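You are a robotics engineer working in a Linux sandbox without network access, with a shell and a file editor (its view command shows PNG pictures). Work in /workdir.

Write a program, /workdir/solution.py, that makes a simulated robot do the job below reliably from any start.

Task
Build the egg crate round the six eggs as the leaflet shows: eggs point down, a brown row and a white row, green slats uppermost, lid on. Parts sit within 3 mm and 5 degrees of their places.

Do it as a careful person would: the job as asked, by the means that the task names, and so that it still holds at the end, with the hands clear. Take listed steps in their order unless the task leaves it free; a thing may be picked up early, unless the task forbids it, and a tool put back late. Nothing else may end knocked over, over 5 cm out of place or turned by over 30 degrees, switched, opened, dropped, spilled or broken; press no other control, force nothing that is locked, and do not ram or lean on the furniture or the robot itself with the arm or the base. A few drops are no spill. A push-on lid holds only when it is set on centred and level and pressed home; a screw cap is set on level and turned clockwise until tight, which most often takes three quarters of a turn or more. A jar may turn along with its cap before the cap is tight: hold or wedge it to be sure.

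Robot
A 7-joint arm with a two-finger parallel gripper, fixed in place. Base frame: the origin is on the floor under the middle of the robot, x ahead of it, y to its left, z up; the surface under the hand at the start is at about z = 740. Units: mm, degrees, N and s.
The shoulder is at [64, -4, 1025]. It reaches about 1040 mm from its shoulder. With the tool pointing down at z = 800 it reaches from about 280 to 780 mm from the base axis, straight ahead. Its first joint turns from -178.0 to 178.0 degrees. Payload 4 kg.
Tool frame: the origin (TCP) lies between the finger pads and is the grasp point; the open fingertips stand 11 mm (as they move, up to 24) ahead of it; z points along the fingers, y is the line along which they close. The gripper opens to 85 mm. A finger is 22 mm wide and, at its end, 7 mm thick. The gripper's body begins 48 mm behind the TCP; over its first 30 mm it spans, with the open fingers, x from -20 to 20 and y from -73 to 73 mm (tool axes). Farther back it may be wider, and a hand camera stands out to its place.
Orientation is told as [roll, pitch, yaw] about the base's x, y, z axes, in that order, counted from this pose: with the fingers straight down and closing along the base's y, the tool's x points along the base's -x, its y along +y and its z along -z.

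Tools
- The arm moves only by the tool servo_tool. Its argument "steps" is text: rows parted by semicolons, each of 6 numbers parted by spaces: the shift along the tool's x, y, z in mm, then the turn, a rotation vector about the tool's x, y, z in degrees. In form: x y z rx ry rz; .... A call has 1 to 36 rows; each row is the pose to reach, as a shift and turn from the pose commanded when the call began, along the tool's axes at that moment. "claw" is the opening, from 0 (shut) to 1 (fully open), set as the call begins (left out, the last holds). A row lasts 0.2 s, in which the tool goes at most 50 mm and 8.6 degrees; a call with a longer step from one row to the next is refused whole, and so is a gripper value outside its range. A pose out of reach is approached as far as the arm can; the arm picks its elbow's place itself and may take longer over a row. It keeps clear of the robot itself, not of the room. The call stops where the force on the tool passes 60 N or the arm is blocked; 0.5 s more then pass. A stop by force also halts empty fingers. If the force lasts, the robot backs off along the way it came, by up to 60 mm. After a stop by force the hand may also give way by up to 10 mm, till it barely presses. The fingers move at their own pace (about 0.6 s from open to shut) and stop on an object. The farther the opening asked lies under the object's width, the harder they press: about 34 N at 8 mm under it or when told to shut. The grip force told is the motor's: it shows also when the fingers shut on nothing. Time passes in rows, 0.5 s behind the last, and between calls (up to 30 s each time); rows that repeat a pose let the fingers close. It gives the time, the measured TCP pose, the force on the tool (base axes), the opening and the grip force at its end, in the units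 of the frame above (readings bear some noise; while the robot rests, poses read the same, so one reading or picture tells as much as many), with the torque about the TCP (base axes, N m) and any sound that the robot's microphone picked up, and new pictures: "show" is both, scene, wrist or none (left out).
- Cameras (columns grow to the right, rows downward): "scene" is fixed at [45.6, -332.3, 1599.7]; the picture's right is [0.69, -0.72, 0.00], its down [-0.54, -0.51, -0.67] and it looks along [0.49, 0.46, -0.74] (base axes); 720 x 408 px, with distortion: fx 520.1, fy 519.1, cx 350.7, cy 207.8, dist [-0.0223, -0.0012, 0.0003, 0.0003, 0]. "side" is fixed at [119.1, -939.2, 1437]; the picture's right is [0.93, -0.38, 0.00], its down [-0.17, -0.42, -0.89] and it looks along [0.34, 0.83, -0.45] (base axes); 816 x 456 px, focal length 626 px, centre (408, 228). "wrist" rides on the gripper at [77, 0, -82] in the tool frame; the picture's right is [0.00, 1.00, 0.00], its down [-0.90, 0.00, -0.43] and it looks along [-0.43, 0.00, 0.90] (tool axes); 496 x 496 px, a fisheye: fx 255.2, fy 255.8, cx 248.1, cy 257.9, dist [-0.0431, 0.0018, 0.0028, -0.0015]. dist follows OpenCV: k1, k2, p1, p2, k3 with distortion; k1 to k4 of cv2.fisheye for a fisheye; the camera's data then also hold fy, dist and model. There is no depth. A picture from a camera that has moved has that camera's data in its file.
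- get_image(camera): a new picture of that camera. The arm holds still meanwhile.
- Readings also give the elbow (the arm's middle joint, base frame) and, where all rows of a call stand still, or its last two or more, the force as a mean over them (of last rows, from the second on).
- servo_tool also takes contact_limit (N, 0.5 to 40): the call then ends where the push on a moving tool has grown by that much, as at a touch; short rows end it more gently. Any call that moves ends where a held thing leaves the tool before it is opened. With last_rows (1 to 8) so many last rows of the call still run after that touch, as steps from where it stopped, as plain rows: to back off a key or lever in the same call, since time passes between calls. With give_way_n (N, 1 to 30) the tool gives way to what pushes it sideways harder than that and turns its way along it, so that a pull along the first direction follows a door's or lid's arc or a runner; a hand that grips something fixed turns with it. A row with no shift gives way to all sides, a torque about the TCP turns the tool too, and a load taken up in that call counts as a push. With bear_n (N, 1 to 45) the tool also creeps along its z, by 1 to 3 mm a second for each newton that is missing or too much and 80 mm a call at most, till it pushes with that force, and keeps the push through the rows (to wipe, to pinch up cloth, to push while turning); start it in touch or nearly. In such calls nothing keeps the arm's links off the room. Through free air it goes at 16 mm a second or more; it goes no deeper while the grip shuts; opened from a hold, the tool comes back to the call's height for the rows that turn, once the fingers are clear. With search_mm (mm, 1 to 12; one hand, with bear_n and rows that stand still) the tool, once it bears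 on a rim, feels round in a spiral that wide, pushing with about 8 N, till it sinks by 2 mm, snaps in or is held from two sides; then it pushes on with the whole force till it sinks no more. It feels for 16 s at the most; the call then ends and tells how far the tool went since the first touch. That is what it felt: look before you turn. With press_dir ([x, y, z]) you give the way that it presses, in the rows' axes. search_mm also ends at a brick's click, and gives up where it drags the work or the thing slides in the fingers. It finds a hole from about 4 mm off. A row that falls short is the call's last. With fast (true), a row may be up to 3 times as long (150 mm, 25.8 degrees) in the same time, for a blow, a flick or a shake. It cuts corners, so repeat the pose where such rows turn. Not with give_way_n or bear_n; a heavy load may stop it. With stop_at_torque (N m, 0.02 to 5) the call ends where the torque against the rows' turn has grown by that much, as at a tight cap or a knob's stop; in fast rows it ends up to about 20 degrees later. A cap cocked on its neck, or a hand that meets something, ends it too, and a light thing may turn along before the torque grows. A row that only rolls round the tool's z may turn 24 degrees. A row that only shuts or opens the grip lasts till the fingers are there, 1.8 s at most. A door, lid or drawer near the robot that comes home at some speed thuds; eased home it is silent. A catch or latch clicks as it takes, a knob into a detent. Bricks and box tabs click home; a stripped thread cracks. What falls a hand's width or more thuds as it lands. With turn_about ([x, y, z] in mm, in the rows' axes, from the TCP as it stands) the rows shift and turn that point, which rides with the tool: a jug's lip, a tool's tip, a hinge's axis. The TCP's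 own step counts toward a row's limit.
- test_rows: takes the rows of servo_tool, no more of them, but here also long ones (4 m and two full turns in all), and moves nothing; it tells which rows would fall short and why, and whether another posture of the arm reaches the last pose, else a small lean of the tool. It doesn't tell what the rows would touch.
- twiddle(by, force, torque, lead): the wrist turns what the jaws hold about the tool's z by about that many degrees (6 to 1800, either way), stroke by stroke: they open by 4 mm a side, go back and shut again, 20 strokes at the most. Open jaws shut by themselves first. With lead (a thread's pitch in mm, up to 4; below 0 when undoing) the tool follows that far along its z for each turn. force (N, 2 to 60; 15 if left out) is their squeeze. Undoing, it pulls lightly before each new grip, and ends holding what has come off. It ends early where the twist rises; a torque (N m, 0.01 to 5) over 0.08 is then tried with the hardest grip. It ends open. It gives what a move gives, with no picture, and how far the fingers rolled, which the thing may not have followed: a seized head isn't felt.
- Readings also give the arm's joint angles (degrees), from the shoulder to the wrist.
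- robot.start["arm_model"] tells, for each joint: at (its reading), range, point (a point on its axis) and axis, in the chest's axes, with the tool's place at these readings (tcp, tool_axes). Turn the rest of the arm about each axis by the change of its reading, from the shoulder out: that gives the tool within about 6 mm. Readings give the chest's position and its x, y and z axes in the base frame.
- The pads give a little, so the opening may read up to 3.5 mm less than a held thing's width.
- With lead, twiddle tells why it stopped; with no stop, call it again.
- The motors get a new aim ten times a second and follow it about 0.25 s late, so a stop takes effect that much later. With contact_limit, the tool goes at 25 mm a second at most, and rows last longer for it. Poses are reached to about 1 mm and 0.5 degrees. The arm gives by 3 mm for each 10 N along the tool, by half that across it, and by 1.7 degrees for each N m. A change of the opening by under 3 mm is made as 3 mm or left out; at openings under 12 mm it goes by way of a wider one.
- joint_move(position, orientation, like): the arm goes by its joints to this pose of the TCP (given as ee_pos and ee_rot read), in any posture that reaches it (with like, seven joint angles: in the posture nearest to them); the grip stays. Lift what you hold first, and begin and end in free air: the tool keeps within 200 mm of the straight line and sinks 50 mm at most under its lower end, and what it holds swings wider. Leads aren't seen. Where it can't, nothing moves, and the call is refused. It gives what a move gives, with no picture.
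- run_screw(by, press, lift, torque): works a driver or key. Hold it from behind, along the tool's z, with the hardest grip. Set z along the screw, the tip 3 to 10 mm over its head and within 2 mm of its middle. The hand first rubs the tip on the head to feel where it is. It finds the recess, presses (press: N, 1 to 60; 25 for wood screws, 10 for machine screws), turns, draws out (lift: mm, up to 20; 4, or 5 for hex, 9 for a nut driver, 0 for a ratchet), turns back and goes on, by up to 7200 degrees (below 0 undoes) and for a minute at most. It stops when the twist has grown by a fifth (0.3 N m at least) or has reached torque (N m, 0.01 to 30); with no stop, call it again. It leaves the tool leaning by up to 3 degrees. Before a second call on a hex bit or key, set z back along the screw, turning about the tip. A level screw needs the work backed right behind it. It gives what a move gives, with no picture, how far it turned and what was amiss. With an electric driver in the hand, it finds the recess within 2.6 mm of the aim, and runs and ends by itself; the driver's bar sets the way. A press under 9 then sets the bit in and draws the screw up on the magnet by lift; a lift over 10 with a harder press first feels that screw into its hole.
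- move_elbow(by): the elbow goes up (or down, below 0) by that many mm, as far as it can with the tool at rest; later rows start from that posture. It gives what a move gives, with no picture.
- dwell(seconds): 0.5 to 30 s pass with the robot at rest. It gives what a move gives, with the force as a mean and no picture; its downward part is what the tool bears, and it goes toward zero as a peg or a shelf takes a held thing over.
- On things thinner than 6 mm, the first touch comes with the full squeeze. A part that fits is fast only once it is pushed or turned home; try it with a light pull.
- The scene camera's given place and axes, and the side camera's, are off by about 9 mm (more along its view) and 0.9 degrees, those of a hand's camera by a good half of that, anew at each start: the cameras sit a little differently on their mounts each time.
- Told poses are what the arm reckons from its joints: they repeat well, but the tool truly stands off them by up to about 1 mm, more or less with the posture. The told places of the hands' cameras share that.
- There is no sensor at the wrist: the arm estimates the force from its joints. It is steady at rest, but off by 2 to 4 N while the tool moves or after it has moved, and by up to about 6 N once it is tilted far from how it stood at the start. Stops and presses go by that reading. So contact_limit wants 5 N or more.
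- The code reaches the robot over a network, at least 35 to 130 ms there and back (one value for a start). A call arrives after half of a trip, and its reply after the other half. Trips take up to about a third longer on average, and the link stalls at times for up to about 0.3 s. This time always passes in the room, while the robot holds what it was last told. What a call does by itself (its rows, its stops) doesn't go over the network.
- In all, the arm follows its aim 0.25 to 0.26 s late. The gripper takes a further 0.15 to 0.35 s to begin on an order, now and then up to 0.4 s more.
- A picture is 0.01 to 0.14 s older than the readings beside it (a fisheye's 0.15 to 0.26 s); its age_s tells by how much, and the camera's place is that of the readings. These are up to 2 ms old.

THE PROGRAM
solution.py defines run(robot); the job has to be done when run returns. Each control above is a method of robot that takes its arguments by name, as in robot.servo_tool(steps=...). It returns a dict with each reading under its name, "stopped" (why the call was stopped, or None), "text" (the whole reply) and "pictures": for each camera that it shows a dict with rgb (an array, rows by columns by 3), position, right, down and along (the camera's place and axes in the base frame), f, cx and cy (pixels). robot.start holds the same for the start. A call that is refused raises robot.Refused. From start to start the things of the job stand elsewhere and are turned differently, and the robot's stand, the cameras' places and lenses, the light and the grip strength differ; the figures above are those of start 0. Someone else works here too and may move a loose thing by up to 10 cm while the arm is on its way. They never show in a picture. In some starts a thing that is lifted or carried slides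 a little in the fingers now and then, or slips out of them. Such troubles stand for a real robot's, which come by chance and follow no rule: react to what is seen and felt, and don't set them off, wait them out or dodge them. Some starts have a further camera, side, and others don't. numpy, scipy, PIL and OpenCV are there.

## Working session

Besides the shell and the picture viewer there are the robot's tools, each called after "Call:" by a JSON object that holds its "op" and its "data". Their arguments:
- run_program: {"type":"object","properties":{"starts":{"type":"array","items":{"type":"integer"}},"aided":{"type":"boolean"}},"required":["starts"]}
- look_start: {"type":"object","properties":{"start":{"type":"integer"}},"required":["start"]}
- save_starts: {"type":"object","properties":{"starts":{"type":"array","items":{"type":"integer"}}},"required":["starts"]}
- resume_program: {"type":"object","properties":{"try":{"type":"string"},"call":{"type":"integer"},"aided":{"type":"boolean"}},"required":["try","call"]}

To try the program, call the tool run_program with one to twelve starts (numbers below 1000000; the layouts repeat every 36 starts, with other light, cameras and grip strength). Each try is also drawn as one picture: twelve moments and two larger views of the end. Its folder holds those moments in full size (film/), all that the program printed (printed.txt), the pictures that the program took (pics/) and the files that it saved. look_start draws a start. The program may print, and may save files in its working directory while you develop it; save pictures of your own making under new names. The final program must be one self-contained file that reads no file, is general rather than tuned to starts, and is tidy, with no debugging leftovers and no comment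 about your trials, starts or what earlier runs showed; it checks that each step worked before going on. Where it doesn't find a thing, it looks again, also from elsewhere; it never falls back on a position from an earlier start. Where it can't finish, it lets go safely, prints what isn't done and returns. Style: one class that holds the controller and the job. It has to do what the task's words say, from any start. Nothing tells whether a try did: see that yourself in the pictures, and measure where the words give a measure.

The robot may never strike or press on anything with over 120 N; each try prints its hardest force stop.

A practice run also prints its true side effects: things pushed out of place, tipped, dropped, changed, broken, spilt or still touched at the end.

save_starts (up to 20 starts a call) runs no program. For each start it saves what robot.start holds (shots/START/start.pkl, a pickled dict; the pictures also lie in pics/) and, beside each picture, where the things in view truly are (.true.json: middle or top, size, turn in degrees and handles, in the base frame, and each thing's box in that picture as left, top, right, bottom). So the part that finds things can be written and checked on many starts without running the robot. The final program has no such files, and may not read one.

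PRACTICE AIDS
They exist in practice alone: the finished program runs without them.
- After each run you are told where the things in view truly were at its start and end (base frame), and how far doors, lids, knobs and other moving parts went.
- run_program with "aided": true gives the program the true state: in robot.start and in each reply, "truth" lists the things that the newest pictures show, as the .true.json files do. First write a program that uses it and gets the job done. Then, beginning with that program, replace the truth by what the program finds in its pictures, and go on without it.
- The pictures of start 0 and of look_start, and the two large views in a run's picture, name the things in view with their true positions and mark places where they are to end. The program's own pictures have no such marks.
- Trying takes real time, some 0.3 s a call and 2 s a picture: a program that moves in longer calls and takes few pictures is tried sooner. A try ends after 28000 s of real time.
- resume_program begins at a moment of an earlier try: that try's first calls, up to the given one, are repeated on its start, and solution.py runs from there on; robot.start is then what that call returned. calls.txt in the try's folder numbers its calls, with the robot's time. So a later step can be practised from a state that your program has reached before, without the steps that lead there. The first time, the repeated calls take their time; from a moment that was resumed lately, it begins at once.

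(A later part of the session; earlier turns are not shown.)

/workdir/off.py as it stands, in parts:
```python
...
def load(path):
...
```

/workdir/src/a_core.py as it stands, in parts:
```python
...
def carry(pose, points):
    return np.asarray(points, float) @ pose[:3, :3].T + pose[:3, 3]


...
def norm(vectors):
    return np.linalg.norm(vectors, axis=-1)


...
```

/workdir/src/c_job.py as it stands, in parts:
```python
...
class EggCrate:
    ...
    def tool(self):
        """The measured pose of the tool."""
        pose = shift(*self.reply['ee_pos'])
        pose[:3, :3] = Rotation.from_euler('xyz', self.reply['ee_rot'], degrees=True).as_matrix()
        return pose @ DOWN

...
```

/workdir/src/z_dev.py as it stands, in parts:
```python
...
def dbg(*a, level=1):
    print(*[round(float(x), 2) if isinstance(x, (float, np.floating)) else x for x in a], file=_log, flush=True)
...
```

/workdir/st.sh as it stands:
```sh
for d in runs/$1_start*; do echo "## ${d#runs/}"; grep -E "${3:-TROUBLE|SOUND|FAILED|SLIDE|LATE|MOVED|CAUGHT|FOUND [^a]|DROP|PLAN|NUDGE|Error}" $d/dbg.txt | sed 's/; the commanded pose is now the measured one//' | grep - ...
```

Call:
{"op": "run_program", "data": {"starts": [72,73,76,82,83,84,85,86,87,88,89,90], "aided": true}}

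```text
start 72: the program ran to its end; ended at 1090 s after 605 calls; force stops 0; side effects: none; picture: runs/029_start72/film.png
truly, at the start (base frame, mm): egg crate frame middle [651.0, 237.0, 786.0], turned -87.0 degrees; long slat middle [541.0, 463.0, 763.0], turned -88.0 degrees; short slat middle [548.0, 37.0, 763.0], turned -86.0 degrees; long slat middle [585.0, 464.0, 763.0], turned -88.0 degrees; short slat middle [592.0, 41.0, 763.0], turned -86.0 degrees; long slat middle [629.0, 465.0, 763.0], turned -88.0 degrees; short slat middle [636.0, 44.0, 763.0], turned -86.0 degrees; long slat middle [673.0, 466.0, 763.0], turned -88.0 degrees; short slat middle [680.0, 47.0, 763.0], turned -86.0 degrees; long divider middle [717.0, 467.0, 762.0], turned -88.0 degrees; cross divider middle [724.0, 50.0, 762.0], turned -86.0 degrees; cross divider middle [768.0, 53.0, 762.0], turned -86.0 degrees; brown egg middle [502.0, -155.0, 776.0], turned -61.0 degrees; brown egg middle [568.0, -117.0, 776.0], turned -61.0 degrees; brown egg middle [635.0, -80.0, 776.0], turned -61.0 degrees; white egg middle [540.0, -221.0, 776.0], turned -61.0 degrees
truly, at the end (base frame, mm): egg crate frame middle [651.0, 245.0, 786.0], turned -89.0 degrees; long slat middle [712.0, 246.0, 773.0], turned -89.0 degrees; short slat middle [649.0, 333.0, 773.0], turned -179.0 degrees; long slat middle [591.0, 243.0, 773.0], turned -89.0 degrees; short slat middle [653.0, 157.0, 773.0], turned -179.0 degrees; long slat middle [712.0, 246.0, 803.0], turned -89.0 degrees; short slat middle [649.0, 333.0, 803.0], turned -179.0 degrees; long slat middle [591.0, 243.0, 803.0], turned -89.0 degrees; short slat middle [653.0, 157.0, 803.0], turned -179.0 degrees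; long divider middle [651.0, 245.0, 760.0], turned -89.0 degrees; cross divider middle [651.0, 273.0, 760.0], turned -179.0 degrees; cross divider middle [652.0, 217.0, 760.0], turned -179.0 degrees; brown egg middle [622.0, 300.0, 775.0], turned 106.0 degrees; brown egg middle [624.0, 189.0, 775.0], turned 170.0 degrees; brown egg middle [623.0, 244.0, 775.0], turned -104.0 degrees; white egg middle [678.0, 302.0, 775.0], turned 16.0 degrees
The crate is built and its lid is on.

start 73: the program ran to its end; ended at 1040 s after 543 calls; force stops 0; side effects: none; picture: runs/029_start73/film.png
truly, at the start (base frame, mm): egg crate frame middle [610.0, 238.0, 786.0], turned -96.0 degrees; long slat middle [575.0, 456.0, 763.0], turned -83.0 degrees; short slat middle [505.0, 52.0, 763.0], turned -98.0 degrees; long slat middle [618.0, 461.0, 763.0], turned -83.0 degrees; short slat middle [549.0, 46.0, 763.0], turned -98.0 degrees; long slat middle [662.0, 466.0, 763.0], turned -83.0 degrees; short slat middle [592.0, 40.0, 763.0], turned -98.0 degrees; long slat middle [706.0, 472.0, 763.0], turned -83.0 degrees; short slat middle [636.0, 35.0, 763.0], turned -98.0 degrees; long divider middle [749.0, 477.0, 762.0], turned -83.0 degrees; cross divider middle [679.0, 29.0, 762.0], turned -98.0 degrees; cross divider middle [723.0, 23.0, 762.0], turned -98.0 degrees; brown egg middle [611.0, -119.0, 776.0], turned -85.0 degrees; brown egg middle [687.0, -113.0, 776.0], turned -85.0 degrees; brown egg middle [762.0, -107.0, 776.0], turned -85.0 degrees; white egg middle [617.0, -195.0, 776.0], turned -85.0 degrees
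truly, at the end (base frame, mm): egg crate frame middle [621.0, 248.0, 786.0], turned -97.0 degrees; long slat middle [681.0, 240.0, 773.0], turned -97.0 degrees; short slat middle [632.0, 335.0, 773.0], turned 173.0 degrees; long slat middle [562.0, 254.0, 773.0], turned -97.0 degrees; short slat middle [610.0, 160.0, 773.0], turned 173.0 degrees; long slat middle [681.0, 240.0, 803.0], turned -97.0 degrees; short slat middle [631.0, 335.0, 803.0], turned 173.0 degrees; long slat middle [561.0, 254.0, 803.0], turned -97.0 degrees; short slat middle [610.0, 160.0, 803.0], turned 173.0 degrees; long divider middle [621.0, 247.0, 760.0], turned -97.0 degrees; cross divider middle [624.0, 275.0, 760.0], turned 173.0 degrees; cross divider middle [618.0, 220.0, 760.0], turned 173.0 degrees; brown egg middle [587.0, 195.0, 775.0], turned 158.0 degrees; brown egg middle [594.0, 251.0, 776.0], turned -128.0 degrees; brown egg middle [599.0, 306.0, 775.0], turned 50.0 degrees; white egg middle [656.0, 300.0, 775.0], turned -22.0 degrees
The crate is built and its lid is on.

start 76: the program ran to its end; ended at 1044 s after 519 calls; force stops 0; side effects: none; picture: runs/029_start76/film.png
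truly, at the start (base frame, mm): egg crate frame middle [639.0, 242.0, 786.0], turned -90.0 degrees; long slat middle [486.0, 478.0, 763.0], turned -94.0 degrees; short slat middle [562.0, 24.0, 763.0], turned -88.0 degrees; long slat middle [530.0, 475.0, 763.0], turned -94.0 degrees; short slat middle [606.0, 25.0, 763.0], turned -88.0 degrees; long slat middle [573.0, 471.0, 763.0], turned -94.0 degrees; short slat middle [650.0, 26.0, 763.0], turned -88.0 degrees; long slat middle [617.0, 468.0, 763.0], turned -94.0 degrees; short slat middle [694.0, 27.0, 763.0], turned -88.0 degrees; long divider middle [661.0, 465.0, 762.0], turned -94.0 degrees; cross divider middle [738.0, 29.0, 762.0], turned -88.0 degrees; cross divider middle [782.0, 30.0, 762.0], turned -88.0 degrees; brown egg middle [508.0, -141.0, 776.0], turned -74.0 degrees; brown egg middle [581.0, -120.0, 776.0], turned -74.0 degrees; brown egg middle [654.0, -99.0, 776.0], turned -74.0 degrees; white egg middle [529.0, -214.0, 776.0], turned -74.0 degrees
truly, at the end (base frame, mm): egg crate frame middle [640.0, 246.0, 786.0], turned -91.0 degrees; long slat middle [700.0, 245.0, 773.0], turned -91.0 degrees; short slat middle [641.0, 334.0, 773.0], turned 179.0 degrees; long slat middle [580.0, 247.0, 773.0], turned -91.0 degrees; short slat middle [638.0, 158.0, 773.0], turned 179.0 degrees; long slat middle [700.0, 245.0, 803.0], turned -91.0 degrees; short slat middle [641.0, 334.0, 803.0], turned 179.0 degrees; long slat middle [580.0, 247.0, 803.0], turned -91.0 degrees; short slat middle [638.0, 158.0, 803.0], turned 179.0 degrees; long divider middle [639.0, 246.0, 760.0], turned -91.0 degrees; cross divider middle [640.0, 274.0, 760.0], turned 179.0 degrees; cross divider middle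 [639.0, 218.0, 760.0], turned 179.0 degrees; brown egg middle [613.0, 302.0, 775.0], turned 74.0 degrees; brown egg middle [611.0, 191.0, 775.0], turned 164.0 degrees; brown egg middle [612.0, 247.0, 775.0], turned -106.0 degrees; white egg middle [669.0, 302.0, 775.0], turned 14.0 degrees
The white egg: it has slipped out of the fingers.
The white egg: it has slipped out of the fingers.
The short green slat: it does not go down.
The short green slat: it does not go down.
The crate is built and its lid is on.

start 82: the program ran to its end; ended at 798 s after 421 calls; force stops 0; side effects: none; picture: runs/029_start82/film.png
truly, at the start (base frame, mm): egg crate frame middle [616.0, 247.0, 786.0], turned -81.0 degrees; long slat middle [506.0, 466.0, 763.0], turned -88.0 degrees; short slat middle [478.0, 28.0, 763.0], turned -98.0 degrees; long slat middle [550.0, 468.0, 763.0], turned -88.0 degrees; short slat middle [522.0, 22.0, 763.0], turned -98.0 degrees; long slat middle [594.0, 469.0, 763.0], turned -88.0 degrees; short slat middle [566.0, 16.0, 763.0], turned -98.0 degrees; long slat middle [638.0, 471.0, 763.0], turned -88.0 degrees; short slat middle [609.0, 10.0, 763.0], turned -98.0 degrees; long divider middle [682.0, 472.0, 762.0], turned -88.0 degrees; cross divider middle [653.0, 5.0, 762.0], turned -98.0 degrees; cross divider middle [696.0, -1.0, 762.0], turned -98.0 degrees; brown egg middle [585.0, -111.0, 776.0], turned -96.0 degrees; brown egg middle [661.0, -118.0, 776.0], turned -96.0 degrees; brown egg middle [737.0, -126.0, 776.0], turned -96.0 degrees; white egg middle [577.0, -186.0, 776.0], turned -96.0 degrees
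truly, at the end (base frame, mm): egg crate frame middle [558.0, 247.0, 786.0], turned -81.0 degrees; long slat middle [617.0, 256.0, 773.0], turned -81.0 degrees; short slat middle [544.0, 334.0, 773.0], turned -171.0 degrees; long slat middle [499.0, 238.0, 773.0], turned -81.0 degrees; short slat middle [571.0, 160.0, 773.0], turned -171.0 degrees; long slat middle [617.0, 256.0, 803.0], turned -81.0 degrees; short slat middle [544.0, 334.0, 803.0], turned -171.0 degrees; long slat middle [499.0, 238.0, 803.0], turned -81.0 degrees; short slat middle [571.0, 160.0, 803.0], turned -171.0 degrees; long divider middle [557.0, 248.0, 760.0], turned -81.0 degrees; cross divider middle [553.0, 275.0, 760.0], turned -171.0 degrees; cross divider middle [562.0, 220.0, 760.0], turned -171.0 degrees; brown egg middle [530.0, 243.0, 775.0], turned -126.0 degrees; brown egg middle [522.0, 298.0, 775.0], turned 54.0 degrees; brown egg middle [539.0, 188.0, 775.0], turned 144.0 degrees; white egg middle [577.0, 307.0, 775.0], turned -36.0 degrees
The crate is built and its lid is on.

start 83: the program ran to its end; ended at 964 s after 519 calls; force stops 0; side effects: none; picture: runs/029_start83/film.png
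truly, at the start (base frame, mm): egg crate frame middle [648.0, 235.0, 786.0], turned -103.0 degrees; long slat middle [542.0, 461.0, 763.0], turned -85.0 degrees; short slat middle [540.0, 45.0, 763.0], turned -90.0 degrees; long slat middle [586.0, 465.0, 763.0], turned -85.0 degrees; short slat middle [584.0, 45.0, 763.0], turned -90.0 degrees; long slat middle [630.0, 469.0, 763.0], turned -85.0 degrees; short slat middle [628.0, 45.0, 763.0], turned -90.0 degrees; long slat middle [674.0, 473.0, 763.0], turned -85.0 degrees; short slat middle [672.0, 45.0, 763.0], turned -90.0 degrees; long divider middle [718.0, 477.0, 762.0], turned -85.0 degrees; cross divider middle [716.0, 45.0, 762.0], turned -90.0 degrees; cross divider middle [760.0, 45.0, 762.0], turned -90.0 degrees; brown egg middle [445.0, -126.0, 776.0], turned -68.0 degrees; brown egg middle [515.0, -98.0, 776.0], turned -68.0 degrees; brown egg middle [586.0, -70.0, 776.0], turned -68.0 degrees; white egg middle [473.0, -197.0, 776.0], turned -68.0 degrees
truly, at the end (base frame, mm): egg crate frame middle [651.0, 241.0, 786.0], turned -102.0 degrees; long slat middle [710.0, 228.0, 773.0], turned -102.0 degrees; short slat middle [669.0, 327.0, 773.0], turned 168.0 degrees; long slat middle [592.0, 253.0, 773.0], turned -102.0 degrees; short slat middle [633.0, 155.0, 773.0], turned 168.0 degrees; long slat middle [710.0, 228.0, 803.0], turned -102.0 degrees; short slat middle [669.0, 327.0, 803.0], turned 168.0 degrees; long slat middle [592.0, 253.0, 803.0], turned -102.0 degrees; short slat middle [633.0, 155.0, 803.0], turned 168.0 degrees; long divider middle [651.0, 241.0, 760.0], turned -102.0 degrees; cross divider middle [657.0, 268.0, 760.0], turned 168.0 degrees; cross divider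 middle [645.0, 213.0, 760.0], turned 168.0 degrees; brown egg middle [635.0, 301.0, 775.0], turned 63.0 degrees; brown egg middle [624.0, 246.0, 775.0], turned -117.0 degrees; brown egg middle [612.0, 192.0, 775.0], turned 153.0 degrees; white egg middle [667.0, 180.0, 775.0], turned -87.0 degrees
The crate is built and its lid is on.

start 84: the program ran to its end; ended at 685 s after 379 calls; force stops 0; side effects: none; picture: runs/029_start84/film.png
truly, at the start (base frame, mm): egg crate frame middle [631.0, 231.0, 786.0], turned -83.0 degrees; long slat middle [594.0, 451.0, 763.0], turned -85.0 degrees; short slat middle [494.0, 9.0, 763.0], turned -85.0 degrees; long slat middle [637.0, 455.0, 763.0], turned -85.0 degrees; short slat middle [538.0, 13.0, 763.0], turned -85.0 degrees; long slat middle [681.0, 459.0, 763.0], turned -85.0 degrees; short slat middle [582.0, 17.0, 763.0], turned -85.0 degrees; long slat middle [725.0, 464.0, 763.0], turned -85.0 degrees; short slat middle [625.0, 20.0, 763.0], turned -85.0 degrees; long divider middle [769.0, 468.0, 762.0], turned -85.0 degrees; cross divider middle [669.0, 24.0, 762.0], turned -85.0 degrees; cross divider middle [713.0, 28.0, 762.0], turned -85.0 degrees; brown egg middle [545.0, -115.0, 776.0], turned -92.0 degrees; brown egg middle [621.0, -118.0, 776.0], turned -92.0 degrees; brown egg middle [697.0, -120.0, 776.0], turned -92.0 degrees; white egg middle [542.0, -191.0, 776.0], turned -92.0 degrees
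truly, at the end (base frame, mm): egg crate frame middle [634.0, 233.0, 786.0], turned -83.0 degrees; long slat middle [556.0, 447.0, 763.0], turned -85.0 degrees; short slat middle [494.0, 9.0, 763.0], turned -85.0 degrees; long slat middle [601.0, 451.0, 763.0], turned -85.0 degrees; short slat middle [538.0, 13.0, 763.0], turned -85.0 degrees; long slat middle [644.0, 455.0, 763.0], turned -85.0 degrees; short slat middle [582.0, 17.0, 763.0], turned -85.0 degrees; long slat middle [688.0, 460.0, 763.0], turned -85.0 degrees; short slat middle [626.0, 20.0, 763.0], turned -85.0 degrees; long divider middle [633.0, 233.0, 760.0], turned -83.0 degrees; cross divider middle [630.0, 261.0, 760.0], turned -173.0 degrees; cross divider middle [637.0, 205.0, 760.0], turned -173.0 degrees; brown egg middle [606.0, 229.0, 776.0], turned -118.0 degrees; brown egg middle [599.0, 285.0, 776.0], turned 60.0 degrees; brown egg middle [613.0, 174.0, 775.0], turned 143.0 degrees; white egg middle [655.0, 292.0, 775.0], turned -8.0 degrees
The white egg: it has slipped out of the fingers.
Trying again, since it cannot be gripped where it lies.
Trying again, since it cannot be gripped where it lies.
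Trying again, since it cannot be gripped where it lies.
Trying again, since it cannot be gripped where it lies.
Stopped: it cannot be gripped where it lies. Not set in: white egg, long plain slat, long plain slat, short plain slat, short plain slat, long green slat, long green slat, short green slat, short green slat, lid.

start 85: the program ran to its end; ended at 1080 s after 564 calls; force stops 0; side effects: none; picture: runs/029_start85/film.png
truly, at the start (base frame, mm): egg crate frame middle [619.0, 241.0, 786.0], turned -89.0 degrees; long slat middle [536.0, 472.0, 763.0], turned -87.0 degrees; short slat middle [545.0, 59.0, 763.0], turned -90.0 degrees; long slat middle [580.0, 474.0, 763.0], turned -87.0 degrees; short slat middle [589.0, 59.0, 763.0], turned -90.0 degrees; long slat middle [624.0, 476.0, 763.0], turned -87.0 degrees; short slat middle [633.0, 59.0, 763.0], turned -90.0 degrees; long slat middle [668.0, 479.0, 763.0], turned -87.0 degrees; short slat middle [677.0, 60.0, 763.0], turned -90.0 degrees; long divider middle [712.0, 481.0, 762.0], turned -87.0 degrees; cross divider middle [721.0, 60.0, 762.0], turned -90.0 degrees; cross divider middle [765.0, 60.0, 762.0], turned -90.0 degrees; brown egg middle [625.0, -85.0, 776.0], turned -110.0 degrees; brown egg middle [697.0, -111.0, 776.0], turned -110.0 degrees; brown egg middle [768.0, -136.0, 776.0], turned -110.0 degrees; white egg middle [599.0, -156.0, 776.0], turned -110.0 degrees
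truly, at the end (base frame, mm): egg crate frame middle [621.0, 247.0, 786.0], turned -92.0 degrees; long slat middle [681.0, 245.0, 773.0], turned -92.0 degrees; short slat middle [624.0, 335.0, 773.0], turned 178.0 degrees; long slat middle [562.0, 249.0, 773.0], turned -92.0 degrees; short slat middle [619.0, 159.0, 773.0], turned 178.0 degrees; long slat middle [681.0, 245.0, 803.0], turned -92.0 degrees; short slat middle [624.0, 335.0, 803.0], turned 178.0 degrees; long slat middle [561.0, 248.0, 803.0], turned -92.0 degrees; short slat middle [619.0, 159.0, 803.0], turned 178.0 degrees; long divider middle [621.0, 247.0, 760.0], turned -92.0 degrees; cross divider middle [622.0, 275.0, 760.0], turned 178.0 degrees; cross divider middle [621.0, 219.0, 760.0], turned 178.0 degrees; brown egg middle [594.0, 303.0, 775.0], turned 25.0 degrees; brown egg middle [593.0, 248.0, 775.0], turned -137.0 degrees; brown egg middle [592.0, 192.0, 775.0], turned 133.0 degrees; white egg middle [651.0, 302.0, 775.0], turned -47.0 degrees
The long green slat: it does not go down.
The long green slat: it has slipped out of the fingers.
The crate is built and its lid is on.

start 86: the program ran to its end; ended at 1146 s after 622 calls; force stops 0; side effects: none; picture: runs/029_start86/film.png
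truly, at the start (base frame, mm): egg crate frame middle [605.0, 233.0, 786.0], turned -88.0 degrees; long slat middle [534.0, 480.0, 763.0], turned -99.0 degrees; short slat middle [526.0, 45.0, 763.0], turned -90.0 degrees; long slat middle [577.0, 474.0, 763.0], turned -99.0 degrees; short slat middle [570.0, 45.0, 763.0], turned -90.0 degrees; long slat middle [621.0, 467.0, 763.0], turned -99.0 degrees; short slat middle [614.0, 45.0, 763.0], turned -90.0 degrees; long slat middle [664.0, 461.0, 763.0], turned -99.0 degrees; short slat middle [658.0, 44.0, 763.0], turned -90.0 degrees; long divider middle [708.0, 454.0, 762.0], turned -99.0 degrees; cross divider middle [702.0, 44.0, 762.0], turned -90.0 degrees; cross divider middle [746.0, 44.0, 762.0], turned -90.0 degrees; brown egg middle [588.0, -86.0, 776.0], turned -127.0 degrees; brown egg middle [649.0, -131.0, 776.0], turned -127.0 degrees; brown egg middle [710.0, -177.0, 776.0], turned -127.0 degrees; white egg middle [542.0, -146.0, 776.0], turned -127.0 degrees
truly, at the end (base frame, mm): egg crate frame middle [606.0, 239.0, 786.0], turned -88.0 degrees; long slat middle [666.0, 241.0, 773.0], turned -88.0 degrees; short slat middle [603.0, 327.0, 773.0], turned -178.0 degrees; long slat middle [546.0, 236.0, 773.0], turned -88.0 degrees; short slat middle [610.0, 151.0, 773.0], turned -178.0 degrees; long slat middle [666.0, 241.0, 803.0], turned -88.0 degrees; short slat middle [602.0, 327.0, 803.0], turned -178.0 degrees; long slat middle [547.0, 236.0, 803.0], turned -88.0 degrees; short slat middle [609.0, 151.0, 803.0], turned -178.0 degrees; long divider middle [606.0, 239.0, 760.0], turned -88.0 degrees; cross divider middle [605.0, 267.0, 760.0], turned -178.0 degrees; cross divider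 middle [608.0, 211.0, 760.0], turned -178.0 degrees; brown egg middle [581.0, 182.0, 775.0], turned 107.0 degrees; brown egg middle [578.0, 238.0, 775.0], turned 47.0 degrees; brown egg middle [576.0, 294.0, 775.0], turned 17.0 degrees; white egg middle [637.0, 184.0, 775.0], turned -163.0 degrees
The brown egg: it has slipped out of the fingers.
The brown egg: it does not sit at its place.
The short green slat: it has slipped out of the fingers.
The crate is built and its lid is on.

start 87: the program ran to its end; ended at 913 s after 474 calls; force stops 0; side effects: none; picture: runs/029_start87/film.png
truly, at the start (base frame, mm): egg crate frame middle [658.0, 252.0, 786.0], turned -100.0 degrees; long slat middle [521.0, 468.0, 763.0], turned -85.0 degrees; short slat middle [529.0, 44.0, 763.0], turned -85.0 degrees; long slat middle [565.0, 472.0, 763.0], turned -85.0 degrees; short slat middle [573.0, 48.0, 763.0], turned -85.0 degrees; long slat middle [608.0, 476.0, 763.0], turned -85.0 degrees; short slat middle [617.0, 51.0, 763.0], turned -85.0 degrees; long slat middle [652.0, 480.0, 763.0], turned -85.0 degrees; short slat middle [660.0, 55.0, 763.0], turned -85.0 degrees; long divider middle [696.0, 484.0, 762.0], turned -85.0 degrees; cross divider middle [704.0, 58.0, 762.0], turned -85.0 degrees; cross divider middle [748.0, 62.0, 762.0], turned -85.0 degrees; brown egg middle [632.0, -101.0, 776.0], turned -78.0 degrees; brown egg middle [706.0, -86.0, 776.0], turned -78.0 degrees; brown egg middle [780.0, -71.0, 776.0], turned -78.0 degrees; white egg middle [647.0, -176.0, 776.0], turned -78.0 degrees
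truly, at the end (base frame, mm): egg crate frame middle [662.0, 255.0, 786.0], turned -101.0 degrees; long slat middle [721.0, 243.0, 773.0], turned -101.0 degrees; short slat middle [678.0, 342.0, 773.0], turned 169.0 degrees; long slat middle [603.0, 266.0, 773.0], turned -101.0 degrees; short slat middle [645.0, 169.0, 773.0], turned 169.0 degrees; long slat middle [721.0, 243.0, 803.0], turned -101.0 degrees; short slat middle [678.0, 341.0, 803.0], turned 169.0 degrees; long slat middle [603.0, 266.0, 803.0], turned -101.0 degrees; short slat middle [645.0, 169.0, 803.0], turned 169.0 degrees; long divider middle [662.0, 255.0, 760.0], turned -101.0 degrees; cross divider middle [667.0, 283.0, 760.0], turned 169.0 degrees; cross divider middle [657.0, 227.0, 760.0], turned 169.0 degrees; brown egg middle [645.0, 315.0, 775.0], turned 64.0 degrees; brown egg middle [624.0, 205.0, 775.0], turned 154.0 degrees; brown egg middle [634.0, 260.0, 775.0], turned -26.0 degrees; white egg middle [700.0, 305.0, 775.0], turned -26.0 degrees
The long divider: it has slipped out of the fingers.
The crate is built and its lid is on.

start 88: the program ran to its end; ended at 823 s after 425 calls; force stops 0; side effects: none; picture: runs/029_start88/film.png
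truly, at the start (base frame, mm): egg crate frame middle [672.0, 224.0, 786.0], turned -87.0 degrees; long slat middle [568.0, 451.0, 763.0], turned -86.0 degrees; short slat middle [514.0, 19.0, 763.0], turned -85.0 degrees; long slat middle [612.0, 454.0, 763.0], turned -86.0 degrees; short slat middle [558.0, 23.0, 763.0], turned -85.0 degrees; long slat middle [656.0, 457.0, 763.0], turned -86.0 degrees; short slat middle [602.0, 27.0, 763.0], turned -85.0 degrees; long slat middle [700.0, 460.0, 763.0], turned -86.0 degrees; short slat middle [646.0, 31.0, 763.0], turned -85.0 degrees; long divider middle [744.0, 463.0, 762.0], turned -86.0 degrees; cross divider middle [689.0, 35.0, 762.0], turned -85.0 degrees; cross divider middle [733.0, 39.0, 762.0], turned -85.0 degrees; brown egg middle [467.0, -135.0, 776.0], turned -78.0 degrees; brown egg middle [542.0, -120.0, 776.0], turned -78.0 degrees; brown egg middle [616.0, -105.0, 776.0], turned -78.0 degrees; white egg middle [483.0, -210.0, 776.0], turned -78.0 degrees
truly, at the end (base frame, mm): egg crate frame middle [673.0, 229.0, 786.0], turned -87.0 degrees; long slat middle [733.0, 233.0, 773.0], turned -87.0 degrees; short slat middle [668.0, 317.0, 773.0], turned -177.0 degrees; long slat middle [614.0, 226.0, 773.0], turned -87.0 degrees; short slat middle [678.0, 141.0, 773.0], turned -177.0 degrees; long slat middle [733.0, 232.0, 803.0], turned -87.0 degrees; short slat middle [668.0, 317.0, 803.0], turned -177.0 degrees; long slat middle [614.0, 226.0, 803.0], turned -87.0 degrees; short slat middle [678.0, 141.0, 803.0], turned -177.0 degrees; long divider middle [673.0, 230.0, 760.0], turned -87.0 degrees; cross divider middle [672.0, 257.0, 760.0], turned -177.0 degrees; cross divider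 middle [675.0, 201.0, 760.0], turned -177.0 degrees; brown egg middle [642.0, 284.0, 775.0], turned 78.0 degrees; brown egg middle [648.0, 172.0, 775.0], turned 168.0 degrees; brown egg middle [645.0, 228.0, 775.0], turned -102.0 degrees; white egg middle [698.0, 287.0, 775.0], turned -12.0 degrees
The crate is built and its lid is on.

start 89: the program ran to its end; ended at 946 s after 461 calls; force stops 0; side effects: none; picture: runs/029_start89/film.png
truly, at the start (base frame, mm): egg crate frame middle [622.0, 238.0, 786.0], turned -75.0 degrees; long slat middle [604.0, 462.0, 763.0], turned -87.0 degrees; short slat middle [540.0, 45.0, 763.0], turned -90.0 degrees; long slat middle [648.0, 465.0, 763.0], turned -87.0 degrees; short slat middle [584.0, 45.0, 763.0], turned -90.0 degrees; long slat middle [692.0, 467.0, 763.0], turned -87.0 degrees; short slat middle [628.0, 45.0, 763.0], turned -90.0 degrees; long slat middle [736.0, 469.0, 763.0], turned -87.0 degrees; short slat middle [672.0, 45.0, 763.0], turned -90.0 degrees; long divider middle [780.0, 471.0, 762.0], turned -87.0 degrees; cross divider middle [716.0, 45.0, 762.0], turned -90.0 degrees; cross divider middle [760.0, 45.0, 762.0], turned -90.0 degrees; brown egg middle [479.0, -69.0, 776.0], turned -109.0 degrees; brown egg middle [551.0, -94.0, 776.0], turned -109.0 degrees; brown egg middle [623.0, -119.0, 776.0], turned -109.0 degrees; white egg middle [455.0, -141.0, 776.0], turned -109.0 degrees
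truly, at the end (base frame, mm): egg crate frame middle [623.0, 245.0, 786.0], turned -75.0 degrees; long slat middle [681.0, 260.0, 773.0], turned -75.0 degrees; short slat middle [600.0, 329.0, 773.0], turned -165.0 degrees; long slat middle [566.0, 229.0, 773.0], turned -75.0 degrees; short slat middle [646.0, 159.0, 773.0], turned -165.0 degrees; long slat middle [682.0, 260.0, 803.0], turned -75.0 degrees; short slat middle [600.0, 330.0, 803.0], turned -165.0 degrees; long slat middle [566.0, 229.0, 803.0], turned -75.0 degrees; short slat middle [646.0, 159.0, 803.0], turned -165.0 degrees; long divider middle [624.0, 245.0, 760.0], turned -75.0 degrees; cross divider middle [616.0, 271.0, 760.0], turned -165.0 degrees; cross divider middle [631.0, 217.0, 760.0], turned -165.0 degrees; brown egg middle [582.0, 291.0, 775.0], turned 60.0 degrees; brown egg middle [611.0, 183.0, 775.0], turned 150.0 degrees; brown egg middle [596.0, 237.0, 775.0], turned -120.0 degrees; white egg middle [636.0, 306.0, 775.0], turned -30.0 degrees
The long plain slat: it does not go down.
The crate is built and its lid is on.

start 90: the program ran to its end; ended at 1028 s after 495 calls; force stops 0; side effects: none; picture: runs/029_start90/film.png
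truly, at the start (base frame, mm): egg crate frame middle [625.0, 229.0, 786.0], turned -95.0 degrees; long slat middle [442.0, 456.0, 763.0], turned -92.0 degrees; short slat middle [540.0, 45.0, 763.0], turned -90.0 degrees; long slat middle [486.0, 454.0, 763.0], turned -92.0 degrees; short slat middle [584.0, 45.0, 763.0], turned -90.0 degrees; long slat middle [530.0, 453.0, 763.0], turned -92.0 degrees; short slat middle [628.0, 45.0, 763.0], turned -90.0 degrees; long slat middle [574.0, 452.0, 763.0], turned -92.0 degrees; short slat middle [672.0, 45.0, 763.0], turned -90.0 degrees; long divider middle [618.0, 450.0, 762.0], turned -92.0 degrees; cross divider middle [716.0, 45.0, 762.0], turned -90.0 degrees; cross divider middle [760.0, 45.0, 762.0], turned -90.0 degrees; brown egg middle [507.0, -103.0, 776.0], turned -81.0 degrees; brown egg middle [582.0, -91.0, 776.0], turned -81.0 degrees; brown egg middle [657.0, -78.0, 776.0], turned -81.0 degrees; white egg middle [519.0, -178.0, 776.0], turned -81.0 degrees
truly, at the end (base frame, mm): egg crate frame middle [625.0, 235.0, 786.0], turned -95.0 degrees; long slat middle [684.0, 229.0, 773.0], turned -95.0 degrees; short slat middle [633.0, 323.0, 773.0], turned 175.0 degrees; long slat middle [565.0, 240.0, 773.0], turned -95.0 degrees; short slat middle [616.0, 147.0, 773.0], turned 175.0 degrees; long slat middle [684.0, 229.0, 803.0], turned -95.0 degrees; short slat middle [633.0, 323.0, 803.0], turned 175.0 degrees; long slat middle [565.0, 241.0, 803.0], turned -95.0 degrees; short slat middle [616.0, 148.0, 803.0], turned 175.0 degrees; long divider middle [625.0, 235.0, 760.0], turned -95.0 degrees; cross divider middle [627.0, 263.0, 760.0], turned 175.0 degrees; cross divider middle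 [622.0, 207.0, 760.0], turned 175.0 degrees; brown egg middle [602.0, 293.0, 775.0], turned 70.0 degrees; brown egg middle [592.0, 182.0, 775.0], turned 160.0 degrees; brown egg middle [597.0, 238.0, 775.0], turned -110.0 degrees; white egg middle [658.0, 288.0, 775.0], turned -20.0 degrees
The long plain slat: it does not go down.
The long green slat: it has slipped out of the fingers.
The short green slat: it has slipped out of the fingers.
The crate is built and its lid is on.
```

```bash
cd /workdir; sh st.sh 029 150
```

```text
## 029_start72
## 029_start73
## 029_start76
TROUBLE white egg it has slipped out of the fingers 286.5 [529.2, -213.8, 861.3]
FOUND white egg drop1 0.99/141 [ 530. -214.  777.] tilt 13 pitch -12 | err [-0.  -1.   2.1] tilt 8 t 306.2
TROUBLE white egg it has slipped out of the fingers 318.5 [531.1, -212.3, 851.0]
FOUND white egg drop2 0.96/146 [ 528. -213.  776.] tilt 9 pitch 3 | err [ 0.2 -0.5  1. ] tilt 7 t 338.9
CAUGHT short green slat 12.98
CAUGHT short green slat 13.08
CAUGHT short green slat 13.0
TROUBLE short green slat it does not go down 775.6 [635.2, 334.0, 837.8]
CAUGHT short green slat 31.28
CAUGHT short green slat 31.69
CAUGHT short green slat 31.5
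TROUBLE short green slat it does not go down 867.9 [634.5, 333.8, 856.2]
SLIDE lid (np.float64(-90.0), 10) [602.93 700.41 738.09] 171.91 20.0
## 029_start82
## 029_start83
SLIDE lid (np.float64(-40.0), 10) [620.18 713.25 740.22] -169.48 20.0
## 029_start84
SLIDE long rack [-37.83  -3.61]
TROUBLE white egg it has slipped out of the fingers 525.2 [667.3, 179.7, 862.2]
FOUND white egg drop1 0.74/114 [665. 177. 777.] tilt 39 pitch -37 | err [52.1  2.7  1.7] tilt 1 t 544.1
TROUBLE again it cannot be gripped where it lies
FOUND white egg drop2 0.66/106 [665. 177. 777.] tilt 39 pitch -29 | err [51.7  2.9  1.8] tilt 1 t 574.7
TROUBLE again it cannot be gripped where it lies
FOUND white egg drop3 0.69/118 [665. 177. 777.] tilt 39 pitch -16 | err [51.9  3.   1.7] tilt 1 t 606.0
TROUBLE again it cannot be gripped where it lies
FOUND white egg drop4 0.68/111 [665. 177. 777.] tilt 38 pitch -15 | err [51.8  2.9  2. ] tilt 1 t 637.3
TROUBLE again it cannot be gripped where it lies
FOUND white egg drop5 0.69/111 [665. 177. 778.] tilt 38 pitch -18 | err [51.7  2.8  2.5] tilt 1 t 668.3
FAILED it cannot be gripped where it lies
## 029_start85
CAUGHT long green slat 4.69
CAUGHT long green slat 4.47
CAUGHT long green slat 4.38
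TROUBLE long green slat it does not go down 809.2 [560.0, 239.1, 826.8]
TROUBLE long green slat it has slipped out of the fingers 850.4 [364.5, 534.6, 821.9]
FOUND long green slat drop1 0.79/899 [363. 542. 754.] tilt 3 pitch 0 | err [ 1.5 -1.1 -1.1] tilt 0 t 869.3
SLIDE lid (np.float64(-300.0), 10) [710.42 703.19 735.77] 163.09 35.0
MOVED lid 11.12 [414.66 710.53 735.42] 1038.6
## 029_start86
TROUBLE brown egg it has slipped out of the fingers 229.3 [649.1, -130.6, 845.9]
FOUND brown egg drop1 0.97/153 [ 649. -134.  776.] tilt 13 pitch -5 | err [ 0.2  0.3 -0.3] tilt 15 t 248.4
TROUBLE brown egg it does not sit at its place 274.6 [524.4, 287.3, 864.1]
FOUND brown egg drop2 0.96/113 [575. 234. 776.] tilt 19 pitch -19 | err [-0.  -0.1  0.4] tilt 23 t 296.1
PLAN faces w 44/60 (yaw -123 tilt 0 cam -0.0 strain 0.29) -> (yaw 96 tilt 19 cam -0.2 strain 0.44) [ 649. -132.  748.] up [0. 0. 1.] t 308.6
FOUND brown egg drop3 0.98/148 [ 650. -131.  775.] tilt 6 pitch -5 | err [ 0.7 -0.2  0. ] tilt 6 t 356.8
TROUBLE short green slat it has slipped out of the fingers 1009.2 [657.5, 39.2, 826.9]
FOUND short green slat drop4 0.89/529 [658.  46. 762.] tilt 3 pitch 1 | err [ 1.1  0.7 -1.1] tilt 0 t 1029.8
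SLIDE lid (np.float64(-320.0), 10) [715.25 706.94 737.85] 163.01 35.0
## 029_start87
TROUBLE long divider it has slipped out of the fingers 108.4 [694.6, 473.8, 828.1]
FOUND long divider drop1 0.82/561 [696. 484. 762.] tilt 0 pitch 0 | err [-0.5 -0.6  0.5] tilt 0 t 129.1
SLIDE lid (np.float64(-80.0), 10) [604.29 713.68 738.86] 178.87 25.0
MOVED lid 8.21 [526.77 721.76 738.76] 872.5
## 029_start88
## 029_start89
SLIDE long rack [-37.95  -2.04]
CAUGHT long plain slat 48.27
CAUGHT long plain slat 29.18
CAUGHT long plain slat 28.41
TROUBLE long plain slat it does not go down 577.2 [565.7, 218.7, 824.0]
LATE [-0.5   1.2  -2.23 -0.13  0.22 -0.12] time_s: 585.3 | ee_pos: [364.5, 455.1, 794.8] | ee_rot: [0.2, 15.1, -59.8] | ft_force: [0.7, -1.9, 6.9] | t
## 029_start90
CAUGHT long plain slat 47.33
CAUGHT long plain slat 27.27
CAUGHT long plain slat 27.18
TROUBLE long plain slat it does not go down 446.1 [683.5, 219.6, 821.4]
TROUBLE long green slat it has slipped out of the fingers 706.6 [565.5, 239.1, 855.4]
FOUND long green slat drop1 0.86/393 [565. 243. 811.] tilt 27 pitch 15 | err [ 0.6  0.1 -1.3] tilt 27 t 727.5
PLAN faces w 6/24 (yaw -98 tilt 25 cam -0.2 strain 0.34) -> (yaw -90 tilt 30 cam -0.5 strain 0.27) [360. 220. 739.] up [0. 0. 1.] t 763.5
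FOUND long green slat drop2 0.97/811 [360. 221. 752.] tilt 2 pitch 0 | err [ 0.3  0.3 -2.7] tilt 0 t 808.6
TROUBLE short green slat it has slipped out of the fingers 909.9 [672.2, 38.9, 830.5]
FOUND short green slat drop3 0.89/527 [672.  44. 762.] tilt 2 pitch 1 | err [ 1.4  1.3 -1. ] tilt 0 t 930.4
```

View /workdir/runs/029_start84/film.png

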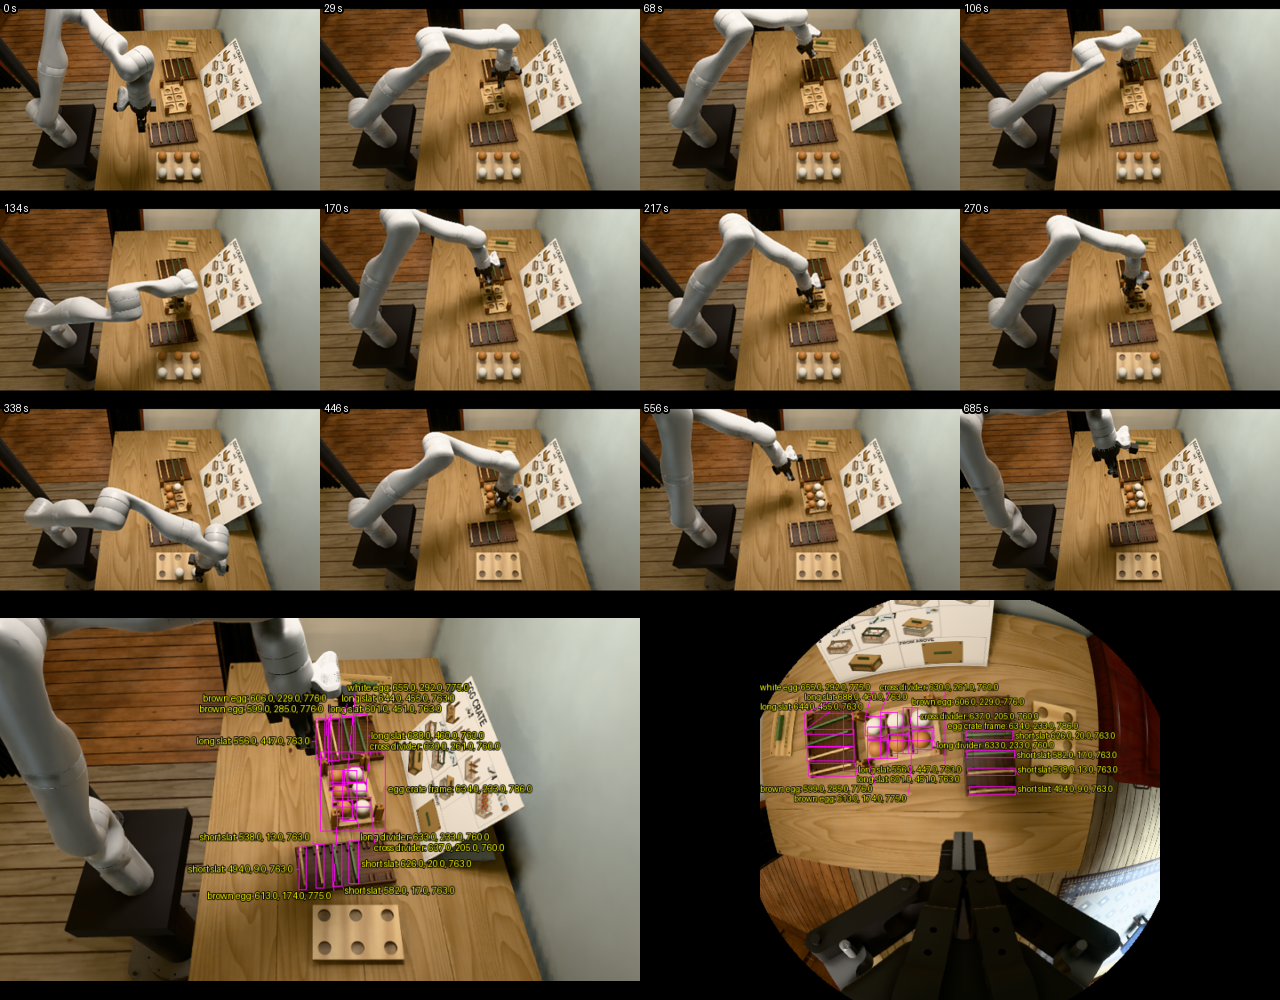

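```bash
cd /workdir; grep -n -E "=====|REDO|LEFT|gripped|TROUBLE" runs/029_start84/dbg.txt | sed -n '12,60p' | cut -c1-150; echo; n=$(grep -n "TROUBLE white" runs/029_start84/dbg.txt | head -1 | cut -d: -f1); sed -n "$((n-14)),$((n+1))p" runs/029_start84/dbg.txt | cut -c1-170; echo; for r in 028 029; do grep -h REDO runs/${r}_start*/dbg.txt | wc -l; done; python3 e2.py 029_start84/drop1.pkl
```

```text
164:LEFT brown egg [ 0.   -0.   -0.05 -0.51  0.39  0.  ] |0.6| 0.97 60
166:===== brown egg 249.4
172:gripped brown egg 42.0 11.5 [ 0.25  0.26 -0.33  0.   -0.   -0.02]
189:LEFT brown egg [ 0.   -0.   -0.05  0.25  0.38  0.  ] |0.4| 0.68 60
191:===== brown egg 277.8
197:gripped brown egg 42.5 11.9 [-0.36 -0.21 -0.61 -0.2   0.   -0.03]
215:LEFT brown egg [ 0.    0.   -0.01 -0.25  0.15  0.  ] |0.3| 0.7 60
217:===== white egg 305.4
223:gripped white egg 42.5 11.4 [ 0.36  0.18 -0.59  0.2   0.1   0.01]
240:LEFT white egg [-0.    0.    0.07 -1.8  -0.33 -0.  ] |1.8| 0.66 60
242:===== white egg 333.3
248:gripped white egg 41.5 9.0 [-0.14 -0.16 -0.35 -0.1   0.1   0.26]
265:LEFT white egg [ 0.   -0.    0.09  3.02  0.21 -0.  ] |3.0| 0.65 60
267:REDO white egg 3.02
270:gripped white egg 41.5 11.8 [-0.33 -0.17 -1.07  0.22  0.18  0.21]
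283:LEFT white egg [-0.    0.    0.09 -2.27 -0.13 -0.  ] |2.3| 0.6 60
285:REDO white egg 2.27
288:gripped white egg 41.2 11.4 [ 0.76  0.04 -1.14  0.23  0.01 -0.28]
301:LEFT white egg [-0.    0.    0.07 -0.82 -0.54 -0.  ] |1.0| 0.58 60
303:===== white egg 395.1
309:gripped white egg 42.0 11.8 [ 0.46 -0.19  0.46 -0.1   0.1   0.27]
327:LEFT white egg [-0.   -0.    0.1   2.21 -1.11 -0.  ] |2.5| 0.68 60
329:REDO white egg 2.47
332:gripped white egg 41.5 11.8 [-0.52 -0.8  -0.2   0.1  -0.09 -0.08]
346:LEFT white egg [-0.    0.    0.08 -2.21 -0.62 -0.  ] |2.3| 0.6 60
348:REDO white egg 2.3
351:gripped white egg 41.5 11.8 [ 0.38 -0.   -1.37  0.19 -0.18  0.17]
365:LEFT white egg [ 0.    0.    0.09 -1.45  0.96 -0.  ] |1.7| 0.63 60
367:===== brown egg 459.0
371:LEFT brown egg [ 0.   -0.   -0.16 -0.38 -1.23  0.  ] |1.3| 0.92 60
373:===== brown egg 461.8
377:LEFT brown egg [ 0.   -0.   -0.11 -0.18  0.76  0.  ] |0.8| 0.83 60
379:===== brown egg 463.8
383:LEFT brown egg [ 0.    0.    0.02 -1.6  -0.57 -0.  ] |1.7| 0.76 60
385:===== white egg 465.7
389:LEFT white egg [-0.    0.    0.15  0.16 -1.99 -0.  ] |2.0| 0.81 60
391:REDO white egg 2.0
394:gripped white egg 42.8 14.3 [ 0.03 -0.14  0.19 -0.03  0.09  0.15]
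407:LEFT white egg [ 0.    0.   -0.02 -1.73  1.26  0.  ] |2.1| 0.67 60
409:===== white egg 490.2
413:LEFT white egg [-0.    0.    0.04 -3.59 -1.91  0.  ] |4.1| 0.64 60
415:REDO white egg 4.07
418:gripped white egg 41.5 11.8 [ 0.2   0.34 -2.57 -0.   -0.1  -0.21]
431:LEFT white egg [ 0.    0.    0.09 -0.3   1.35 -0.  ] |1.4| 0.58 60
433:===== white egg 514.1
437:LEFT white egg [-0.    0.    0.08 -2.96  0.08 -0.  ] |3.0| 0.55 60
439:REDO white egg 2.96
442:gripped white egg 41.5 11.2 [ 0.21  0.04 -1.35  0.14 -0.08  0.  ]
444:TROUBLE white egg it has slipped out of the fingers 525.2 [667.3, 179.7, 862.2]

  fit 147 view 84 white egg [ 0.    0.    0.09 -0.3   1.35 -0.  ] share 0.58/60
LEFT white egg [ 0.    0.    0.09 -0.3   1.35 -0.  ] |1.4| 0.58 60
   IN long divider -0.4 0.6 20.2 t0; cross divider -28.7 0.1 20.2 t0; cross divider 27.7 0.1 20.2 t0; brown egg 0.1 -27.7 36.2 t0; brown egg -56.3 -27.8 36.2 t0; brown eg
===== white egg 514.1
move [606.36 227.44 864.58] 142 err [-0.47  0.29  0.08  0.07 -0.   -0.1 ] st 610 t 516.1
  fit 148 view 85 frame [-0.3   0.21  0.04 -0.   -0.01 -0.05] share 0.71/403
  fit 149 view 85 white egg [-0.    0.    0.08 -2.96  0.08 -0.  ] share 0.55/60
LEFT white egg [-0.    0.    0.08 -2.96  0.08 -0.  ] |3.0| 0.55 60
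   IN long divider -0.1 0.4 20.2 t0; cross divider -28.4 -0.2 20.2 t0; cross divider 28.0 -0.1 20.2 t0; brown egg 0.4 -27.9 36.2 t0; brown egg -56.0 -28.0 36.2 t0; brown 
REDO white egg 2.96
move [667.31 179.52 866.44] 142 err [ 0.41  0.21 -0.17 -0.14  0.09 -0.1 ] st 638 t 518.1
move [667.29 179.56 816.5 ] 142 err [ 0.34 -0.06  0.2  -0.12  0.08 -0.08] st 628 t 519.3
gripped white egg 41.5 11.2 [ 0.21  0.04 -1.35  0.14 -0.08  0.  ]
STOPPED stopped in row 8: the held thing left the tool; the commanded pose is now the measured one [667.3, 179.7, 862.2] [-0.5, 1.6, 1.8] 38.0 t 525.2
TROUBLE white egg it has slipped out of the fingers 525.2 [667.3, 179.7, 862.2]
   after brown egg [606.0, 229.0, 776.0] -118.0 0

82
87
start84/drop1 white egg 0.74/108 [665. 177. 777.] tilt 39 p-37 | err [51.9  2.7  2.3] 1 T 0 2 3 it cannot be gripped where it lies
```

View /workdir/v/m.png

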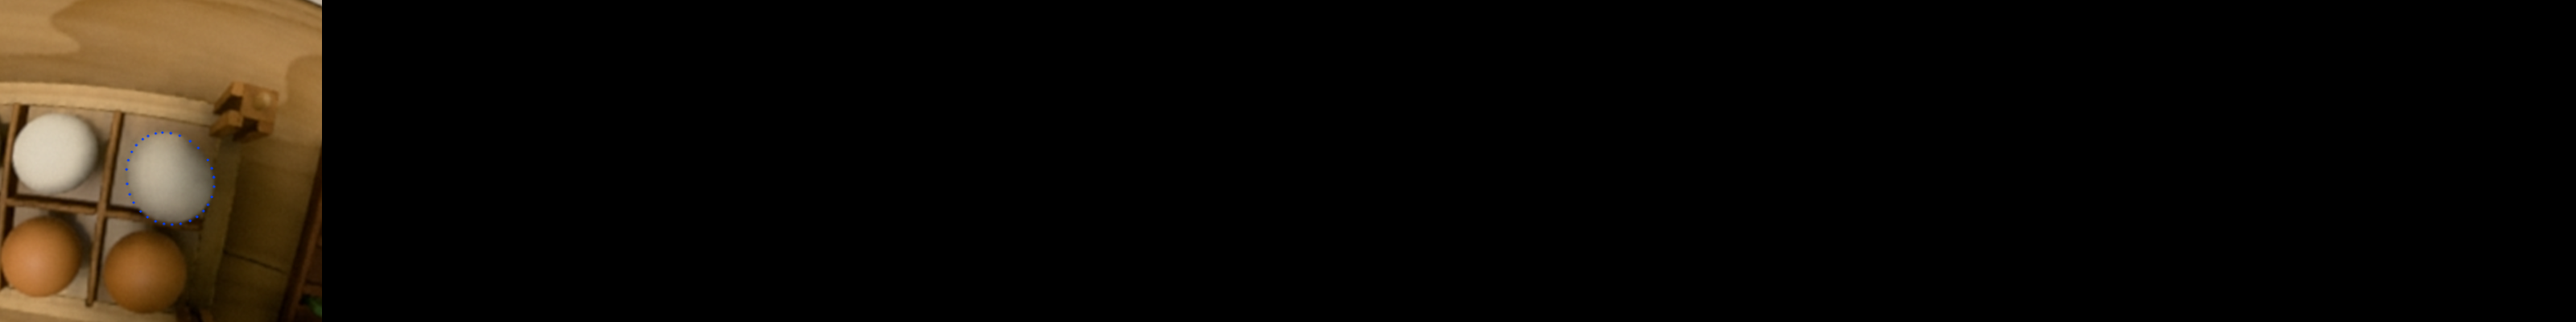

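```bash
cd /workdir; cat > e23.py <<'E'
import glob,re,numpy as np,pickle
from dev import *
rows=[]
for d in sorted(glob.glob('runs/028_start*')+glob.glob('runs/029_start*')):
    if d.endswith('028_start82'): continue
    L=open(d+'/dbg.txt').read().split('\n'); prev=''
    for i,l in enumerate(L):
        if l.startswith(('gripped','=====')): prev=l[:5]
        m=re.match(r'LEFT (\w+) egg \[(.*)\] \|(.*)\| (\S+)',l)
        if not m: continue
        n=int(L[i-1].split()[1]); name,v,model,T,solids,mount=pickle.load(open(d+'/fit%04d.pkl'%n,'rb'))
        P=v.tool@mount@T; c=carry(P,[0,0,28])
        t=[t for t in v.truth if 'egg' in t['name'] and norm(c-t['centre'])<8]
        rows.append(dict(run=d[5:],n=n,col=m[1],meas=float(m[3]),share=float(m[4]),true=t[0].get('tilt') if t else None,fresh=prev!='=====',vec=np.array(m[2].split(),float)[3:5]))
pickle.dump(rows,open('v/eggs.pkl','wb'))
for col in ('brown','white'):
  for fresh in (True,False):
    R=[r for r in rows if r['col']==col and r['fresh']==fresh]; K=[r for r in R if r['true'] is not None]
    print(col,'fresh' if fresh else 'recheck',len(R),'known',len(K),'true tilt hist',np.bincount([min(int(r['true']),9) for r in K]),'measured hist',np.bincount([min(int(r['meas']+.5),9) for r in R]))
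    for t in range(0,8):
        m=[r['meas'] for r in K if r['true']==t]
        if m: print('   true',t,len(m),np.percentile(m,[0,10,50,90,100]).round(1))
E
python3 e23.py
```

```text
brown fresh 134 known 134 true tilt hist [48 21 12 10 15 11  2  2  4  9] measured hist [14 51 13 13 18  7  3  6  5  4]
   true 0 48 [0.1 0.3 0.8 1.3 2.1]
   true 1 21 [0.3 0.4 1.  1.7 2.1]
   true 2 12 [0.9 1.  2.1 2.6 3.9]
   true 3 10 [2.5 2.5 3.  3.5 3.6]
   true 4 15 [2.8 3.  4.  4.4 4.5]
   true 5 11 [3.7 3.9 4.6 5.2 6. ]
   true 6 2 [5.9 5.9 6.  6.1 6.1]
   true 7 2 [6.6 6.6 6.8 6.9 6.9]
brown recheck 63 known 63 true tilt hist [39  6  2  1  1  2  1  1  6  4] measured hist [ 4 33  8  2  2  3  4  3  3  1]
   true 0 39 [0.3 0.5 1.  1.7 4. ]
   true 1 6 [0.6 0.6 1.3 1.8 2. ]
   true 2 2 [2.2 2.2 2.3 2.4 2.4]
   true 3 1 [2.9 2.9 2.9 2.9 2.9]
   true 4 1 [4.2 4.2 4.2 4.2 4.2]
   true 5 2 [4.8 4.8 4.8 4.9 4.9]
   true 6 1 [5.2 5.2 5.2 5.2 5.2]
   true 7 1 [5.8 5.8 5.8 5.8 5.8]
white fresh 161 known 45 true tilt hist [11 19  2  1  3  3  3  2  1] measured hist [10 50 40 28 17  7  3  0  3  3]
   true 0 11 [0.3 0.4 1.3 1.8 3.2]
   true 1 19 [0.5 0.7 1.2 2.6 3. ]
   true 2 2 [0.7 0.7 0.8 0.8 0.8]
   true 3 1 [1.3 1.3 1.3 1.3 1.3]
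   true 4 3 [2.1 2.6 4.4 5.6 5.9]
   true 5 3 [1.9 2.  2.2 4.6 5.2]
   true 6 3 [2.3 2.3 2.4 6.7 7.8]
   true 7 2 [2.3 2.3 2.3 2.4 2.4]
white recheck 63 known 21 true tilt hist [16  0  0  0  0  0  2  0  0  3] measured hist [ 5 21 11  5  2 10  3  3  2  1]
   true 0 16 [0.3 0.5 1.4 2.3 2.8]
   true 6 2 [5.1 5.1 5.2 5.3 5.3]
```

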